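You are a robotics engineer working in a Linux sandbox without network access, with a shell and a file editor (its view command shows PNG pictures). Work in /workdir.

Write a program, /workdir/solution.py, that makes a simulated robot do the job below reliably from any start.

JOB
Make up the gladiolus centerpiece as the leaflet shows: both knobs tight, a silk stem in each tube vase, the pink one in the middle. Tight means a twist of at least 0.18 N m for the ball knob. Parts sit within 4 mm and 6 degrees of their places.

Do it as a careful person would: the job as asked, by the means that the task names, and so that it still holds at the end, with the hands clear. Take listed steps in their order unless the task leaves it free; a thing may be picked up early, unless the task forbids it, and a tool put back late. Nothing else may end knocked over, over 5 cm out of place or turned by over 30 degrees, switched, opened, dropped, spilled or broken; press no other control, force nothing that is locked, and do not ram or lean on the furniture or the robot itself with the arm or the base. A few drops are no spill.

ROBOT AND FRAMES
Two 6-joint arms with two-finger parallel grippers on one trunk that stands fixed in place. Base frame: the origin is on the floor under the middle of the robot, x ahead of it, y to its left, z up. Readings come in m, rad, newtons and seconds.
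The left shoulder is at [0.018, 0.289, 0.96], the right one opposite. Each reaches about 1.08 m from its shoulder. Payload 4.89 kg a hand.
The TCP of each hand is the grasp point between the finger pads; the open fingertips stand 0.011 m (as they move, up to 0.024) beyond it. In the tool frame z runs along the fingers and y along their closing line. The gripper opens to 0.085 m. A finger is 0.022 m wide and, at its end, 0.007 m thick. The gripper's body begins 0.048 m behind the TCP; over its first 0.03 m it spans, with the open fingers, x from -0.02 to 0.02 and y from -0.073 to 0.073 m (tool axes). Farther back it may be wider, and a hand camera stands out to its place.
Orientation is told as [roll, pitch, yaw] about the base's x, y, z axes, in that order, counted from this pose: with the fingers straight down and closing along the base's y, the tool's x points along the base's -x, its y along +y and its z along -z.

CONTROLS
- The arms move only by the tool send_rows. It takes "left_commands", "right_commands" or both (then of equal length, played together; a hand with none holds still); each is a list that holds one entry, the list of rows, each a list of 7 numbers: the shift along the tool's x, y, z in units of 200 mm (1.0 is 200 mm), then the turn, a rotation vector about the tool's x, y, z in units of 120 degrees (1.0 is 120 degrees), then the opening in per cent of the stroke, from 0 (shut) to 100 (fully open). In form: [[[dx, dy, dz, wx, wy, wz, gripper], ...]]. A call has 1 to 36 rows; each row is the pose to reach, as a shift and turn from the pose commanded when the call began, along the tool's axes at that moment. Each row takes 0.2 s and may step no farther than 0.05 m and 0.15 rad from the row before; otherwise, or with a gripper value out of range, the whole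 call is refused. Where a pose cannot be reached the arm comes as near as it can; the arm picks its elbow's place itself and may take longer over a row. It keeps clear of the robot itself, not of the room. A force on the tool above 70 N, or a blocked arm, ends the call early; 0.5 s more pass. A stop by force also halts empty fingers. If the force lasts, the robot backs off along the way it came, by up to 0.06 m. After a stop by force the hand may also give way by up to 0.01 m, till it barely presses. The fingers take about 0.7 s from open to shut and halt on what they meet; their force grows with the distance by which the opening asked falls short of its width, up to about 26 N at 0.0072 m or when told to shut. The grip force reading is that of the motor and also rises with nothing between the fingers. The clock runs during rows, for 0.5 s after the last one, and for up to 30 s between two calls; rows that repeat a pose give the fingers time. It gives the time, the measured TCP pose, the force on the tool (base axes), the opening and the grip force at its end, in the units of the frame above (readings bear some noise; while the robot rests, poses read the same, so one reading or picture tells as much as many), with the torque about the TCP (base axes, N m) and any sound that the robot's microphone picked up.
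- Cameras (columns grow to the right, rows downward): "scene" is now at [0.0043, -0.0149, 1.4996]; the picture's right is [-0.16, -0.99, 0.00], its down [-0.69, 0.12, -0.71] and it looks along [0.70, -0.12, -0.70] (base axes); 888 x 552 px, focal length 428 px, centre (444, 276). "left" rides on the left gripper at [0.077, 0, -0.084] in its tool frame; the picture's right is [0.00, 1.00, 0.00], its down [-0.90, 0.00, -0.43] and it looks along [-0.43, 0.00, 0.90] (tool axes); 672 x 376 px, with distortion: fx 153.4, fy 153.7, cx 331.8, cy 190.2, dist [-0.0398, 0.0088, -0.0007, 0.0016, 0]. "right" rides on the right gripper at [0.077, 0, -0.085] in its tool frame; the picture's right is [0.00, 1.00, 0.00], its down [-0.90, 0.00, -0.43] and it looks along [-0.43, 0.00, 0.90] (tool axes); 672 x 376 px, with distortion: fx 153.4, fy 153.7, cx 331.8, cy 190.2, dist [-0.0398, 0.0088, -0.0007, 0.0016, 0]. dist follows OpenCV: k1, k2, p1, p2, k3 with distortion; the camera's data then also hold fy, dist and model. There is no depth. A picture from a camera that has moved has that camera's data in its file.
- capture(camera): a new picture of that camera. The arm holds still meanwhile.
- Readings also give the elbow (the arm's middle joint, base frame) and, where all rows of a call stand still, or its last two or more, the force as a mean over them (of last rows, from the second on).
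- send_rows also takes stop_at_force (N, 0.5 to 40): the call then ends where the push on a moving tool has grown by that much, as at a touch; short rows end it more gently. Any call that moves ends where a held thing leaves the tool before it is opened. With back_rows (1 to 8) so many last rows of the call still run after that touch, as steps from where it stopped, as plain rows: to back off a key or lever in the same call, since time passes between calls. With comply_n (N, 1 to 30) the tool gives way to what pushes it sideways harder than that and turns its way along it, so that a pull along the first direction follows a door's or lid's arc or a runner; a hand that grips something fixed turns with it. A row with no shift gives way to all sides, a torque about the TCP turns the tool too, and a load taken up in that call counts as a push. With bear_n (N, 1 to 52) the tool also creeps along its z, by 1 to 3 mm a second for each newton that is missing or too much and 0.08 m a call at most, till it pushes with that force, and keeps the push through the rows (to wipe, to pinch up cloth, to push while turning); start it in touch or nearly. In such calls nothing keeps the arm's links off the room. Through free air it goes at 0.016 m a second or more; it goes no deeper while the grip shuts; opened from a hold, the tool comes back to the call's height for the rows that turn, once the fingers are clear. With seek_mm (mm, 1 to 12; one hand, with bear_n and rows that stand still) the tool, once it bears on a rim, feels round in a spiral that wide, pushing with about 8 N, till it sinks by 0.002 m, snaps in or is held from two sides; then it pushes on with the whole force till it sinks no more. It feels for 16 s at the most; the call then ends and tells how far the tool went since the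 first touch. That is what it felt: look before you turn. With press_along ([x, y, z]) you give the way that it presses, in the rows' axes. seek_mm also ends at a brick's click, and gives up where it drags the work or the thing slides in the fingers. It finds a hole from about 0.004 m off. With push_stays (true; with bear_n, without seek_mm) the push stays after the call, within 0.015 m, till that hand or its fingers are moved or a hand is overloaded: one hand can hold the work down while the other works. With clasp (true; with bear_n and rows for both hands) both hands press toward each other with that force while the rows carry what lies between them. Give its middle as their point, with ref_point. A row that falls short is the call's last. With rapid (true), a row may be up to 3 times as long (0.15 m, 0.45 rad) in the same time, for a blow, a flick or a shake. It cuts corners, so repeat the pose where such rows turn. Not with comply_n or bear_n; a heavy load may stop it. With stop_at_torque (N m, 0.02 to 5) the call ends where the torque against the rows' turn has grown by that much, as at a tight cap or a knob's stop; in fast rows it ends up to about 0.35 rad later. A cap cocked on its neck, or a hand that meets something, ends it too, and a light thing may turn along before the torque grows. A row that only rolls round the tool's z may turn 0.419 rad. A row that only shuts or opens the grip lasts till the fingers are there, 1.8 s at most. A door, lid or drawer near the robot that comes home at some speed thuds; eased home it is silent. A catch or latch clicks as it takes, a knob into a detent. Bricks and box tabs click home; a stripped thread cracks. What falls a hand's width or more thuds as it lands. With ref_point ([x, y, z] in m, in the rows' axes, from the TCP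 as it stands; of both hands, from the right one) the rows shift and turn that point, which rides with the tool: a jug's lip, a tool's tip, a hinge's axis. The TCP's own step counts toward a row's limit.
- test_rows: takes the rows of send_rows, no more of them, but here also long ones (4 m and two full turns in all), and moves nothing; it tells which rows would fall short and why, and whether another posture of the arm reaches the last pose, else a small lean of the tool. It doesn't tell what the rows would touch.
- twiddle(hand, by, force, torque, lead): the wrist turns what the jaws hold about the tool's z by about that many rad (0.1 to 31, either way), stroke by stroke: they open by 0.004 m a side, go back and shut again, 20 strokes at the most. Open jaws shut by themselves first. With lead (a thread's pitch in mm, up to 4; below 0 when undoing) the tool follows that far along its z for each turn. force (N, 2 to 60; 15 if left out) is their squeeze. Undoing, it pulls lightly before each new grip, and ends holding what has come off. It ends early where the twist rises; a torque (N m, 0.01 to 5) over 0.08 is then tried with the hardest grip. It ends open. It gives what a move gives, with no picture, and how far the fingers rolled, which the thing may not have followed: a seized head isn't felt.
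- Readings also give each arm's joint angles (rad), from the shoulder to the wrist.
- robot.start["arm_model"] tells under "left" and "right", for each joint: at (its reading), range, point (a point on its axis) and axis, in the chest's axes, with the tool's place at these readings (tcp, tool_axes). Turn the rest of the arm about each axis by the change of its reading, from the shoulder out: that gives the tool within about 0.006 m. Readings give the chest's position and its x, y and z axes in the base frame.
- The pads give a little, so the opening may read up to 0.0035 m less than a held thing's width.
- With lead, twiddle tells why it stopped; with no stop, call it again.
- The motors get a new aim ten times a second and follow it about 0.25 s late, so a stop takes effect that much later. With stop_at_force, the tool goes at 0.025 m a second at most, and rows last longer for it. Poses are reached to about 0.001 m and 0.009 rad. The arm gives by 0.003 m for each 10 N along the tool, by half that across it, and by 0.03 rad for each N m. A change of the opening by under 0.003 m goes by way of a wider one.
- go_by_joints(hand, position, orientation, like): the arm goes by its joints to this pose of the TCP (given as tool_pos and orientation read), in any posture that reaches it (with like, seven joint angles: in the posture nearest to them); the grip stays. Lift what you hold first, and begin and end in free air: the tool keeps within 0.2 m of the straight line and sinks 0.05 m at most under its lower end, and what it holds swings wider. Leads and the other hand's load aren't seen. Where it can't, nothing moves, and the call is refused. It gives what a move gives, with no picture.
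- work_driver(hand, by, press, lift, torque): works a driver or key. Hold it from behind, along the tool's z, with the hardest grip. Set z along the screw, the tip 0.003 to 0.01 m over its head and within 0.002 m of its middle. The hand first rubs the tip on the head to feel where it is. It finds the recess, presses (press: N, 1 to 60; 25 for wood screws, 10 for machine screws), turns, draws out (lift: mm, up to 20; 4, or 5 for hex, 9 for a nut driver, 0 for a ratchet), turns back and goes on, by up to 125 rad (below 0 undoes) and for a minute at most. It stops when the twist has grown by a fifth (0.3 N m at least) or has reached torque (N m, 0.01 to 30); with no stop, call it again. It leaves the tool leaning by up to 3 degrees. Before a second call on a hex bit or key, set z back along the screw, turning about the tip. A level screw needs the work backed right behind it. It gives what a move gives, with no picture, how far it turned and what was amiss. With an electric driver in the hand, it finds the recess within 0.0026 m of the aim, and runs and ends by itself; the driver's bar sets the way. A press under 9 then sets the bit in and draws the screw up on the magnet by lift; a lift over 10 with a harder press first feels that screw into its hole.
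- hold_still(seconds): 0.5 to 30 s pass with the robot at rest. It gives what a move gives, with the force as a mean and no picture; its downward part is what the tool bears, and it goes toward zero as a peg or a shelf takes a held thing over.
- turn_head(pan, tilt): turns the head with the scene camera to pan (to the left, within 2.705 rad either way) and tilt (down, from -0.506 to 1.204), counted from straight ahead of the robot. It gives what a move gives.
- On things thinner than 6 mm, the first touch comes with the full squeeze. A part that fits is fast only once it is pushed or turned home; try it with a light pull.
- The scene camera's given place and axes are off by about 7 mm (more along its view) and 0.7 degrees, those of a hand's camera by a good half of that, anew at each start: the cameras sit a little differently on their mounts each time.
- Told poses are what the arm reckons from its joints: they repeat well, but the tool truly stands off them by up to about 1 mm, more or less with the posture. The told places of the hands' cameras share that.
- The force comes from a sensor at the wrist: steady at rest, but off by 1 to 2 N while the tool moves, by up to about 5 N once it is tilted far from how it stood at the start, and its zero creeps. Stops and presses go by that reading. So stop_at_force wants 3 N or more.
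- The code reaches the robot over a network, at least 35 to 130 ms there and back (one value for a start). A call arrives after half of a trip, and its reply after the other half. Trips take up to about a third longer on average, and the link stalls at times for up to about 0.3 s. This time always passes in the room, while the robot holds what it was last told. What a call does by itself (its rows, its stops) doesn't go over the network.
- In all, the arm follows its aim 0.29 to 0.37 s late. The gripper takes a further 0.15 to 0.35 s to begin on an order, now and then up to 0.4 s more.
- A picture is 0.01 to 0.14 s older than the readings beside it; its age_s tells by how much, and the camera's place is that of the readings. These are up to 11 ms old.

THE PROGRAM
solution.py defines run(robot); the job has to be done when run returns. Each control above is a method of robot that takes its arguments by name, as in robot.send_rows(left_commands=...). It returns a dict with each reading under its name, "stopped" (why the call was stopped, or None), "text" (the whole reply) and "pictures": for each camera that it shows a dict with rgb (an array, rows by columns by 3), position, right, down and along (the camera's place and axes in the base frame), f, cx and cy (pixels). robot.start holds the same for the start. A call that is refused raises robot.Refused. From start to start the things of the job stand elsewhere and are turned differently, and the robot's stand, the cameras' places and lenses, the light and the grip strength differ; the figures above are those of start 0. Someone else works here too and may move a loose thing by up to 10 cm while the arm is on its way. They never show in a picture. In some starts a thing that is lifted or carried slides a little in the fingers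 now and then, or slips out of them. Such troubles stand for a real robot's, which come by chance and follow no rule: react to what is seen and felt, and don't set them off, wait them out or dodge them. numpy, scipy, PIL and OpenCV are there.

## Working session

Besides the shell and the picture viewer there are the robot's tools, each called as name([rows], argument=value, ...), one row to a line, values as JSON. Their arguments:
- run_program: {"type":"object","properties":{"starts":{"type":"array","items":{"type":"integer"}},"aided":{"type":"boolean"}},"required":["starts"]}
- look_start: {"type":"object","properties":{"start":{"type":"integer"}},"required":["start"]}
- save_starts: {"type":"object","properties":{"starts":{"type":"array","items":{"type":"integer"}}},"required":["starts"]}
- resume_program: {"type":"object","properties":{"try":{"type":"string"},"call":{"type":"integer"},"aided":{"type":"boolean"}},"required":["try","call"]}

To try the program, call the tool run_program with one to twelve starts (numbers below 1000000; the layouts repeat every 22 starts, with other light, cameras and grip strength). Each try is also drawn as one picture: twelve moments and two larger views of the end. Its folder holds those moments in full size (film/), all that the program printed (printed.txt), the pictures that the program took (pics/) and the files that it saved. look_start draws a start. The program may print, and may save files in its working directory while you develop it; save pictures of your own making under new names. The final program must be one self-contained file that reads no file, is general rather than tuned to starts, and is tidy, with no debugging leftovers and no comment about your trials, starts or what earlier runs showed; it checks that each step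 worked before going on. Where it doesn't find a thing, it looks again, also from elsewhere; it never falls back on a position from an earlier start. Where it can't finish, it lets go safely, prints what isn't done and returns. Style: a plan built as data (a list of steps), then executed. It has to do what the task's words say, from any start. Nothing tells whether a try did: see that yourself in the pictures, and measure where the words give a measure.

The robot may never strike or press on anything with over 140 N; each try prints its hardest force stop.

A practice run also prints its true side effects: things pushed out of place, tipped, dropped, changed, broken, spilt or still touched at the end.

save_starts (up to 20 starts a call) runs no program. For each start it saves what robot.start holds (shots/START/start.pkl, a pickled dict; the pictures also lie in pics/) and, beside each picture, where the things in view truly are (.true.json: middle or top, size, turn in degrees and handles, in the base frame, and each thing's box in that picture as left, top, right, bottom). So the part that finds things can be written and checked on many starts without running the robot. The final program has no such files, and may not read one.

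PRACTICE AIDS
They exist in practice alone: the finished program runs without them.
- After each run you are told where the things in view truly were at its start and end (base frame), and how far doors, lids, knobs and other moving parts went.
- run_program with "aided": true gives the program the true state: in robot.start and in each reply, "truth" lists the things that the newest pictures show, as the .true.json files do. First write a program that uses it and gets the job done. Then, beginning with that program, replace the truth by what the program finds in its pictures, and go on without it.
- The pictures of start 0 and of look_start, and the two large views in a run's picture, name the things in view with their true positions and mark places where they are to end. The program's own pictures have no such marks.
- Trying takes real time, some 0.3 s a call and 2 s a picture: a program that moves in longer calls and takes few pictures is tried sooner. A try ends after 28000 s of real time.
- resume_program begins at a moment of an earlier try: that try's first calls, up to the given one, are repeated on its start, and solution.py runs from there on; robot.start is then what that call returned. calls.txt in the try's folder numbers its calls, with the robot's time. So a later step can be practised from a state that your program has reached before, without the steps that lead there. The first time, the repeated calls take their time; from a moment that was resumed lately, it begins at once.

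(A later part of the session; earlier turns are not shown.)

```bash
cd /workdir && wc -l src/*.py && cat mk.sh
```

```text
   119 src/a_head.py
    52 src/b_view.py
   227 src/c_fit.py
    33 src/d_hand.py
   162 src/e_arm.py
   202 src/f_kinds.py
    62 src/g_find.py
   241 src/h_bench.py
   359 src/i_plan.py
   570 src/j_job.py
    89 src/z_dev.py
  2116 total
#!/bin/bash
# ./mk.sh -> dev build with hooks; ./mk.sh final -> clean build
cd /workdir
if [ "$1" = final ]; then cat src/[a-y]_*.py > solution.py; else cat src/[a-y]_*.py src/z_dev.py $1 > solution.py; fi
python3 -m py_compile solution.py && wc -l solution.py
```

```bash
cd /workdir && cat src/j_job.py
```

```text
# ---------------------------------------------------------------- the job

# Poses from which the left hand looks the bench over: x, y, z, yaw, pitch. The right hand mirrors them.
VANTAGES = ((0.74, 0.44, 1.0, 0.0, 0.3), (0.8, 0.25, 0.96, 1.3, 0.0),
            (0.76, 0.08, 0.97, -0.3, 0.5), (0.78, 0.12, 0.96, -1.9, 0.0))
COUNTS = {RAIL: 1, HOLDER: 1, TUBE: 3, STEM: 3, KNOB: 2}
TUBE_SEAT = BASE_TOP - SOCKET_DEPTH
TIGHT = 0.225
SLIDES = np.arange(0, 0.031, 0.005)


@dataclass(frozen=True)
class Seat:
    """A place on the stand for one part; `number` picks the post or the hole."""
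    kind: Kind
    number: int
    pink: bool = False

    @property
    def local(self):
        if self.kind is KNOB:
            return pose((POSTS[self.number], 0, RAIL_TOP))
        return pose((HOLES[self.number], 0, TUBE_SEAT + 0.008 * (self.kind is STEM)))


class Job:
    def __init__(self, robot):
        self.link = Link(robot)
        self.arms = [Arm(self.link, side) for side in ('right', 'left')]
        self.head_mount = np.zeros(6)
        self.bench = Bench()
        self.planner = Planner(self.arms, self.bench)
        self.stand = None
        self.mounted = {}
        self.filling = None
        self.surveys = self.fumbles = 0

    @property
    def laden(self):
        return next((arm for arm in self.arms if arm.load is not None), None)

    def height(self, thing):
        return thing.frame[2, 3] - self.stand.frame[2, 3]

    # ------------------------------------------------------------ getting about

    def drive(self, arm, goal, opening=None):
        arm.aim = arm.frame
        if not self.planner.is_clear(arm, arm.aim):
            arm.ease(within_reach(arm, backed(arm.aim, 0.06) if arm.load is None else shifted(arm.aim, 0.06 * Z)))
        speed = dict(pace=0.04, swing=0.13) if arm.load is None else dict(pace=0.025, swing=0.09)
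        if arm.move(*self.planner.route(arm, goal), opening=opening, **speed):
            raise Failed(f'the {arm.side} arm was stopped on its way')

    def park(self, *arms):
        for arm in arms:
            if displacement(arm.frame, arm.home) > 0.02:
                self.drive(arm, arm.home)

    def travel(self, arm, goal, opening=None):
        self.park(*(other for other in self.arms if other is not arm))
        self.drive(arm, goal, opening)

    def close_in(self, arm, goal):
        start = arm.aim
        if not arm.settle(goal, 6):
            arm.ease(start)
            raise Failed(f'something is in the way of the {arm.side} hand')

    # ------------------------------------------------------------ looking

    def overview(self):
        self.park(*self.arms)
        self.link.call('turn_head', pan=-0.1, tilt=0.72)
        return self.link.view('scene', self.head_mount)

    def sweep(self, arm):
        """Pictures from the hand's vantage points, which are a little different at each survey."""
        views = []
        for x, y, z, yaw, pitch in VANTAGES:
            shift = 0.05 * heading(2.4 * self.surveys) * (self.surveys > 0)
            frame = within_reach(arm, pose(shift + (x, -arm.inward * y, z), tool_axes(-arm.inward * yaw, pitch)))
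            if margins(arm, frame[None], arm.balls, self.bench.solids())[1] > 0.03:
                self.travel(arm, frame, 0.0)
                views.append(arm.look())
        return views

    def calibrate_hands(self, views):
        """Finds the three boards and, from them, how each hand's camera sits on its mount; each helps with the other."""
        self.bench.things.clear()
        for arm in self.arms:
            arm.mount[:] = 0
        for _ in range(4):
            known, search = len(self.bench.things), Search(views, *BETWEEN_ARMS)
            for kind in (BASE, RAIL, HOLDER):
                self.bench.discover(kind, 1, search, enough=0.1)
            fits = [self.bench.fit(board, views) for board in self.bench.things]
            if fits:
                adjust(fits, (8, 6, 5, 4, 3, 2, 1.5, 1.5), [(arm.mount, HAND_MOUNT) for arm in self.arms])
            self.bench.things = [Thing(fit.kind, fit.frame, fit.kind.rests[0]) for fit in fits if fit.agreement > 0.65]
            if known == 3:
                break
        if not self.bench.loose(BASE):
            raise Failed('the base is not in sight')
        self.stand = self.bench.loose(BASE)[0]

    def calibrate_head(self, scene):
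        """Shifts and then fits the head's camera so that it shows the boards where they are known to be."""
        self.head_mount[:] = 0
        search, corner = Search([scene], *BETWEEN_ARMS), -20 * CELL * (X + Y)
        scores = sum(search.scores(board.rest, shifted(board.frame, corner), (41, 41)) for board in self.bench.things)
        offset = corner + CELL * np.r_[np.unravel_index(scores.argmax(), scores.shape), 0]
        self.head_mount[:3] = -offset @ scene.told[:3, :3]
        adjust([self.bench.fit(board, [scene], freedom={0: 0.0003, 1: 0.0003}) for board in self.bench.things],
               mounts=[(self.head_mount, HEAD_MOUNT)])

    def has_rail(self, shows):
        """Takes the base for a stand with its rail if the test `shows` then finds it. Tells whether it does."""
        self.stand.kind = STAND
        if not shows(self.stand):
            self.stand.kind = BASE
        return self.stand.kind is STAND

    def survey(self, is_first=False):
        """Looks the whole bench over and finds all loose parts anew. Tells whether none is missing.

        A part that was lost at its seat may have dropped into it, so that seat is looked at too.
        """
        views = [view for arm in self.arms for view in self.sweep(arm)] + [self.overview()]
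        self.surveys += 1
        if is_first:
            self.calibrate_hands(views[:-1])
            self.calibrate_head(views[-1])
            self.bench.discover(LEAFLET, 2, Search(views[-1:], *BACK_OF_BENCH))
        self.mounted.pop(self.filling, None)
        self.bench.things = [self.stand, *self.bench.loose(LEAFLET), *self.mounted.values()]
        near, wide = Search(views, *BETWEEN_ARMS), Search(views, *WORK_AREA)
        if self.filling is RAIL:
            self.has_rail(lambda stand: self.bench.locate(stand, near, BASE.enough))
        if not self.bench.locate(self.stand, near):
            raise Failed('the base is not in sight')
        if isinstance(seat := self.filling, Seat):
            part = Thing(seat.kind, seat.local, seat.kind.rests[0], self.stand, seat.pink)
            if self.bench.shows_seated(part, views):
                self.bench.things.append(part)
                self.mounted[seat] = part
        counts = {kind: count for kind, count in COUNTS.items() if kind is not RAIL or self.stand.kind is BASE}
        for kind, count in counts.items():
            self.bench.discover(kind, count, wide if kind is STEM else near)
        self.bench.map_bare_top(views[-1])
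        return all(self.bench.count(kind) == count for kind, count in counts.items())

    def sight(self, arm):
        """A picture from a laden hand. It renews the load's pose in the fingers, and has the load masked out.

        A long part that does not show clearly where it was is looked for farther down, as it may have slid.
        """
        view, load = arm.look(), arm.load
        pads = backed(view.tool, 0.012 - fingertip(arm.width))
        fit = refit(self.bench.fit(load, [view], view.tool @ arm.hold, GRIP_PLAY, pads), 9)
        if load.kind in (TUBE, STEM) and fit.agreement < 0.85 and fit.looked_for > 50:
            slid = clearest(adjust([replace(fit, frame=view.tool @ arm.first_hold @ pose(-slide * Z))]) for slide in SLIDES)
            if slid.agreement > max(0.5, fit.agreement + 0.14):
                fit, arm.hold = slid, inverse(view.tool) @ slid.frame
        if fit.agreement > 0.35:
            load.local = inverse(view.tool) @ fit.frame
        load.cover(view, 2)
        return view

    def track(self, thing, views):
        """Renews the thing's pose from the pictures. Tells whether it is still where it was.

        One picture does not tell for sure how a knob or a stem rests that has moved; that takes a survey.
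        """
        before, around = thing.frame, (thing.middle - 0.14, thing.middle + 0.14)
        if not self.bench.confirm(thing, views):
            is_found = self.bench.locate(thing, Search(views[-1:], *around))
            if not is_found or thing.kind in (KNOB, STEM) and thing.has_left(before):
                raise Failed(f'the {thing.kind.name} is not where it was')
        return not thing.has_left(before)

    # ------------------------------------------------------------ picking up and setting down

    def reach_for(self, choose):
        """Goes to just short of the grasp that `choose` plans, looking twice on the way; plans anew if things have moved."""
        for _ in range(6):
            carry = choose()
            if not np.isfinite(carry.cost):
                raise Failed(f'no hand can get at the {carry.thing.kind.name}')
            arm, landmark = carry.arm, carry.thing.carrier or carry.thing
            self.travel(arm, within_reach(arm, backed(carry.grasp, 0.11)), carry.opening)
            views = [arm.look()]
            if self.track(landmark, views):
                self.close_in(arm, backed(carry.grasp, 0.04))
                if self.track(landmark, views + [arm.look()]):
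                    return carry
        raise Failed(f'the {landmark.kind.name} does not stay in place')

    def close_on(self, carry):
        """Goes in along the fingers and grips; checks that the fingers hold the width expected."""
        arm, kind = carry.arm, carry.thing.kind
        blocked = arm.ease(carry.grasp, 5)
        if not blocked:
            arm.grip(0.0)
        if blocked or abs(arm.width - HANDLING[kind].width) > 0.004:
            self.fumbles += 1
            self.let_go(arm, kind)
            raise Failed(f'the {arm.side} hand got no proper grip on the {kind.name}')

    def take(self, carry):
        self.close_on(carry)
        arm, part = carry.arm, carry.thing
        arm.holds(part, part.frame @ carry.spin)
        self.mounted = {seat: other for seat, other in self.mounted.items() if other is not part}
        return arm

    def let_go(self, arm, kind):
        arm.load = None
        arm.grip(HANDLING[kind].opening)
        arm.ease(within_reach(arm, backed(arm.aim, 0.06)))

    def drag(self, carry):
        arm, start = carry.arm, carry.arm.aim
        stroke = (carry.place.frame - carry.thing.frame)[:3, 3]
        if arm.ease(backed(carry.grasp, -0.008), 3):
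            arm.move(shifted(arm.aim, stroke), pace=0.0015, bear_n=5, press_along=(-arm.aim[2, :3]).tolist())
            arm.aim = arm.frame
        arm.ease(within_reach(arm, shifted(start, stroke)))

    def fetch(self, parts, place):
        """Lifts the handiest of the parts in a grip that can take it to the place, regripping on the bench if need be.

        A part that has fallen where the fingers do not get round it is first dragged toward the open.
        """
        def choose():
            carry = cheapest(self.planner.carry(part, place) for part in parts)
            carry.cost += 2 * LAST_RESORT * (self.fumbles > 1)
            fallen = [part for part in parts if part.kind is RAIL or is_fallen(part.kind, part.frame)]
            return cheapest([carry] + [self.planner.drag(part) for part in fallen if carry.cost > LAST_RESORT])

        for _ in range(6):
            carry = self.reach_for(choose)
            if carry.is_drag:
                self.fumbles = 0
                self.drag(carry)
                raise Failed(f'the {carry.thing.kind.name} had to be dragged clear first')
            arm, self.fumbles = self.take(carry), 0
            arm.ease(shifted(arm.aim, LIFT * Z))
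            if carry.place is place:
                return arm
            self.set_down(arm, carry.place)
        raise Failed(f'the {parts[0].kind.name} could not be got into the right grip')

    def lower(self, arm, height, force):
        """Brings the load's foot to this height, unless it touches first. Tells whether it touched."""
        return arm.ease(shifted(arm.aim, (height - self.height(arm.load)) * Z), force, rest=1)

    def withdraw(self, arm, height, trouble):
        self.lower(arm, height, 15)
        raise Failed(trouble)

    def set_down(self, arm, place):
        """The last stretch goes by feel, as the part may hang lower in the fingers than it seems to."""
        part, ground = arm.load, place.frame[2, 3] - TABLE
        frame = place.frame @ self.planner.aim_at(arm, place)[1]
        self.travel(arm, shifted(frame, place.rise * Z) @ inverse(part.local))
        self.sight(arm)
        self.close_in(arm, shifted(frame, 0.035 * Z) @ inverse(part.local))
        touched = self.lower(arm, ground - 0.008, 4)
        if not touched or self.height(part) - ground > 0.026:
            self.withdraw(arm, ground + place.rise, f'the {part.kind.name} found no footing')
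        part.put(place.frame)
        part.rest = place.rest
        self.let_go(arm, part.kind)

    def empty_hands(self):
        """Puts a part that is in hand down on a free spot, or on another if that does not work."""
        arm = self.laden
        if arm is None:
            return
        rests = [ways[arm.load.kind] for ways in (READY, FALLEN) if arm.load.kind in ways]
        spots = [spot for rest in rests for spot in self.planner.free_spots(arm.load, rest)]
        spots.sort(key=lambda spot: self.planner.aim_at(arm, spot)[0] + 5 * (spot.rest is not rests[0]))
        for spot in spots[:4]:
            try:
                self.set_down(arm, spot)
            except Failed as trouble:
                print(f'while emptying the hand: {trouble}')
            if arm.load is None:
                return
        raise Failed(f'there is nowhere to put the {arm.load.kind.name} down')

    # ------------------------------------------------------------ fitting parts to the stand

    def offer(self, kind, goal, entry, pink=False, into=None):
        """Brings a part of this kind to the height `entry` over its goal, a pose on the stand. Returns the arm."""
        def place():
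            return Place(self.stand.frame @ goal, rise=entry + 0.02 - goal[2, 3], into=into)

        def over(height):
            return shifted(self.stand.frame @ goal @ spin, (height - goal[2, 3]) * Z) @ inverse(arm.load.local)

        parts = [part for part in self.bench.loose(kind) if part.pink == pink]
        if self.laden is None and not parts:
            raise Failed(f'no such {kind.name} is in sight')
        arm = self.laden or self.fetch(parts, place())
        view = self.sight(arm)
        for _ in range(4):
            cost, spin = self.planner.aim_at(arm, place())
            if not np.isfinite(cost):
                raise Failed(f'the {arm.side} hand cannot bring the {kind.name} to its seat')
            self.travel(arm, self.planner.lookout(arm, view, over(entry + 0.02), self.stand))
            view = self.sight(arm)
            if self.track(self.stand, [view]):
                self.travel(arm, over(entry + 0.02))
                views = [view, self.sight(arm)]
                if kind is STEM or self.track(self.stand, views):
                    self.close_in(arm, over(entry))
                    return arm
        raise Failed('the stand does not stay in place')

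    def feel_for(self, arm, rim, sink, floor, offsets, pivot=None):
        """Lowers the load toward `floor` at one offset after another, till its foot goes `sink` deeper than a rim.

        The rim's height is the given one, or that of most touches if they are higher. Returns the depth found, or zero.
        """
        over, touches = arm.aim, []
        for offset in offsets:
            arm.ease(sway(offset, pivot) @ over)
            self.lower(arm, floor, 4)
            depth = max(rim, np.median(touches or rim)) - self.height(arm.load)
            if depth > sink:
                return depth
            touches.append(self.height(arm.load))
            over = shifted(over, ((arm.frame - over)[2, 3] + 0.003) * Z)
            arm.ease(sway(offset, pivot) @ over, rest=0)
        arm.ease(over)
        return 0.0

    def work_in(self, arm, height, pivot=None):
        """Lowers the load's foot to this height, wobbling it past edges. Tells whether it got there."""
        for phase, radius in enumerate((0.002, 0.0013, 0.0028, 0.002, 0.0035)):
            if self.height(arm.load) > height + 0.001:
                self.lower(arm, height - 0.004, 6)
            if self.height(arm.load) < height + 0.003:
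                return True
            top = shifted(arm.aim, 0.0015 * Z)
            rows = [sway(radius * heading(phase + 2.5 * (i // 2)), pivot) @ shifted(top, -0.00018 * i * Z) for i in range(32)]
            if arm.send([top] * 2 + rows + [shifted(top, -0.0065 * Z)] * 2, stop_at_force=8):
                arm.ease(top)
                self.sight(arm)
        return False

    def leave(self, arm, part, seat):
        """Lets go of a part at its seat, and looks from above and from the side whether it stays there."""
        part.put(self.stand.frame @ seat.local, self.stand)
        self.mounted[seat] = part
        self.let_go(arm, part.kind)
        views = [arm.look()]
        arm, beside = self.planner.side_view(part)
        self.travel(arm, beside, 0.0)
        views.append(arm.look())
        if not self.track(self.stand, views) or self.bench.shows_seated(part, views) is False:
            raise Failed(f'the {part.kind.name} does not show in its seat')

    def bring_within_reach(self):
        """Slides the stand, if need be and if there is room, to where an upright hand reaches both posts."""
        for _ in range(4):
            if self.planner.is_handy(self.stand) or self.planner.slide(self.stand).arm is None:
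                break
            self.empty_hands()
            carry = self.reach_for(lambda: self.planner.slide(self.stand))
            self.close_on(carry)
            arm, level = carry.arm, self.stand.frame[2, 3]
            goal = flat(*carry.place.frame[:2, 3], yaw_of(carry.place.frame), level)
            arm.move(goal @ inverse(self.stand.frame) @ arm.aim, pace=0.005, swing=0.04, stop_at_force=15)
            reached = arm.frame @ inverse(carry.spin @ carry.grip)
            self.stand.put(flat(*reached[:2, 3], yaw_of(reached), level))
            self.let_go(arm, STAND)
            self.track(self.stand, [arm.look()])
        if not self.mounted and self.stand.frame[:3, 0] @ (self.stand.middle - self.arms[0].root) > 0:
            self.stand.put(self.stand.frame @ spun(np.pi))

    def set_on_stud(self, seat):
        """Sets a knob on its stud. A first touch beside the hole tells how high it stands when it is not on."""
        arm = self.offer(KNOB, seat.local, STUD_TOP + 0.006)
        offsets = [0.0045 * arm.aim[:3, 1], *probes(0.002, 0.004)]
        if not 0 < self.feel_for(arm, 0.0, 0.0011, RAIL_TOP, offsets) < 0.005:
            self.withdraw(arm, STUD_TOP + 0.025, 'the knob does not find the stud')
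        return arm

    def run_down(self, arm, torque):
        """Turns the knob under the fingers till it resists. Tells whether it did."""
        for _ in range(4):
            reply = self.link.call('twiddle', hand=arm.side, by=31, force=15, torque=torque, lead=1.0)
            arm.aim = arm.frame
            if reply['stopped']:
                return 'twist' in reply['stopped']
        return False

    def thread_tube(self, seat, hole):
        """Brings a tube's foot through the rail's hole. That it passed there tells how it leans."""
        arm = self.offer(TUBE, seat.local, RAIL_TOP + 0.005)
        tube, through, gripped = arm.load, COLLAR_TOP - 0.008, TUBE_LENGTH - 0.012
        if not (self.feel_for(arm, RAIL_TOP, 0.005, through - 0.004, probes(0.004, 0.008)) and self.work_in(arm, through)
                and self.bench.confirm(self.stand, [self.sight(arm)], just_seen=True)):
            self.withdraw(arm, RAIL_TOP + 0.025, 'the tube vase does not go through the rail')
        centre, pinch = apply(self.stand.frame, hole), apply(tube.frame, gripped * Z)
        arm.holds(tube, along(pinch, unit(pinch - centre)) @ spun(yaw_of(tube.frame)) @ pose(-gripped * Z))
        return arm

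    def twist(self, arm):
        return self.link.call('hold_still', seconds=0.5)[f'{arm.side}_wrist_torque'][2]

    # ------------------------------------------------------------ the steps

    def find_parts(self):
        if not self.survey(is_first=True):
            self.survey(is_first=True)

    def mount_rail(self):
        self.filling = RAIL
        if self.stand.kind is STAND:
            return
        arm = self.offer(RAIL, pose(COLLAR_TOP * Z), STUD_TOP + 0.004)
        if not self.work_in(arm, COLLAR_TOP) or self.height(arm.load) < COLLAR_TOP - 0.003:
            self.withdraw(arm, STUD_TOP + 0.025, 'the rail does not go onto the posts')
        self.bench.things.remove(arm.load)
        self.let_go(arm, RAIL)
        if not self.has_rail(lambda stand: self.bench.confirm(stand, [arm.look()])):
            raise Failed('the rail does not show on the posts')

    def start_knob(self, post):
        self.filling = seat = Seat(KNOB, post)
        self.bring_within_reach()
        if seat in self.mounted:
            arm = self.take(self.reach_for(lambda: self.planner.regrip(self.mounted[seat], TURNING)))
        else:
            arm = self.set_on_stud(seat)
        knob, arm.load = arm.load, None
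        self.run_down(arm, 0.08)
        self.leave(arm, knob, seat)

    def tighten_knob(self, post):
        """Presses the stand down by the knob, so that it stays put, and turns in small steps while reading the twist."""
        self.filling = None
        self.bring_within_reach()
        carry = self.reach_for(lambda: self.planner.regrip(self.mounted[Seat(KNOB, post)], TURNING))
        arm = carry.arm
        unloaded = np.mean([self.twist(arm) for _ in range(4)])
        self.close_on(carry)
        arm.move(backed(arm.aim, -0.005), pace=0.001)
        twists = [0.0] * 3
        while len(twists) < 25 and np.mean(twists[-3:]) < TIGHT:
            arm.move(arm.aim @ spun(0.04))
            twists.append(arm.read('wrist_torque')[2] - unloaded)
        arm.move(arm.frame)
        tight = np.mean(twists[-3:]) >= TIGHT or self.run_down(arm, TIGHT)
        self.let_go(arm, KNOB)
        if not tight:
            raise Failed('the knob does not get tight')

    def seat_tube(self, number):
        """Once a tube is through the rail it is let go there in any case; if it stands too high, it is taken again."""
        self.filling = seat = Seat(TUBE, number)
        hole = HOLES[number], 0, RAIL_MIDDLE
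        if seat not in self.mounted:
            arm = self.thread_tube(seat, hole)
        elif self.height(self.mounted[seat]) > TUBE_SEAT + 0.003:
            arm = self.take(self.reach_for(lambda: self.planner.regrip(self.mounted[seat], SEATING[TUBE])))
            self.lower(arm, BASE_TOP + 0.005, 6)
        else:
            return
        tube, pivot = arm.load, apply(self.stand.frame, hole)
        arm.settle(flat(*pivot[:2], yaw_of(tube.frame), tube.frame[2, 3]) @ inverse(tube.local))
        self.lower(arm, BASE_TOP + 0.005, 6)
        if self.feel_for(arm, BASE_TOP, 0.005, TUBE_SEAT - 0.004, probes(0.0035, 0.007), pivot):
            self.work_in(arm, TUBE_SEAT, pivot)
        self.leave(arm, tube, seat)
        if self.height(tube) > TUBE_SEAT + 0.003:
            raise Failed('the tube vase is not down in its socket')

    def plant_stem(self, number, pink):
        """The stem is let go a little above the vase's floor, where the fingers are still clear of its mouth.

        If it lands on the mouth or the rail instead, it is askew in the fingers, and is put down to be taken anew.
        """
        self.filling = seat = Seat(STEM, number, pink)
        if seat in self.mounted:
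            return
        vase, mouth, release = self.mounted[Seat(TUBE, number)], TUBE_SEAT + TUBE_LENGTH, shifted(seat.local, 0.017 * Z)
        arm = self.offer(STEM, release, mouth + 0.012, pink, vase)
        self.lower(arm, release[2, 3], 4)
        if self.height(arm.load) > release[2, 3] + 0.015:
            self.lower(arm, mouth + 0.04, 15)
            self.empty_hands()
            raise Failed('the stem does not go into its vase')
        if self.bench.shows_seated(vase, [self.sight(arm)]) is False:
            self.withdraw(arm, mouth + 0.03, 'the vase is no longer where the stem went')
        self.leave(arm, arm.load, seat)

    def inspect(self):
        scene = self.overview()
        if not (self.bench.confirm(self.stand, [scene]) or self.bench.locate(self.stand, Search([scene], *BETWEEN_ARMS))):
            raise Failed('the stand is not in sight')
        for part in self.mounted.values():
            if part.kind is not STEM and self.bench.shows_seated(part, [scene]) is False:
                raise Failed(f'a {part.kind.name} does not show in its seat')

    # ------------------------------------------------------------ after trouble

    def recover(self, attempt):
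        """Makes ready for another attempt: a part still in hand gets one more try, else all is looked at anew."""
        if attempt % 2 == 0 or self.laden is None:
            self.empty_hands()
            self.survey()

    def lay_down_here(self):
        if (arm := self.laden) is not None:
            self.lower(arm, -0.01, 4)
            self.let_go(arm, arm.load.kind)

    def give_up(self):
        for action in (self.empty_hands, self.lay_down_here, lambda: self.park(*self.arms)):
            try:
                action()
            except Failed as trouble:
                print(f'while clearing up: {trouble}')


FAR, MIDDLE, NEAR = 0, 1, -1
PLAN = [
    ('find the parts', Job.find_parts),
    ('set the rail on the posts', Job.mount_rail),
    ('screw a knob onto the far post', Job.start_knob, FAR),
    ('tighten the far knob', Job.tighten_knob, FAR),
    ('screw a knob onto the near post', Job.start_knob, NEAR),
    ('tighten the near knob', Job.tighten_knob, NEAR),
    ('stand a tube vase in the far hole', Job.seat_tube, FAR),
    ('stand a tube vase in the middle hole', Job.seat_tube, MIDDLE),
    ('stand a tube vase in the near hole', Job.seat_tube, NEAR),
    ('put a white stem in the far vase', Job.plant_stem, FAR, False),
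    ('put the pink stem in the middle vase', Job.plant_stem, MIDDLE, True),
    ('put a white stem in the near vase', Job.plant_stem, NEAR, False),
    ('clear the hands and look the centerpiece over', Job.inspect),
]
ATTEMPTS = 16


def carry_out(job, title, action, *arguments):
    """Does one step of the plan, with several attempts. Tells whether it worked."""
    for attempt in range(ATTEMPTS):
        try:
            if attempt and action not in (Job.find_parts, Job.inspect):
                job.recover(attempt)
            action(job, *arguments)
            return True
        except (Failed, ValueError) as trouble:
            print(f'{title}: {trouble}')
    return False


def run(robot):
    job = Job(robot)
    for number, step in enumerate(PLAN):
        if not carry_out(job, *step):
            job.give_up()
            print('Not done: ' + '; '.join(title for title, *_ in PLAN[number:]))
            return
    print('The centerpiece is made up.')
```

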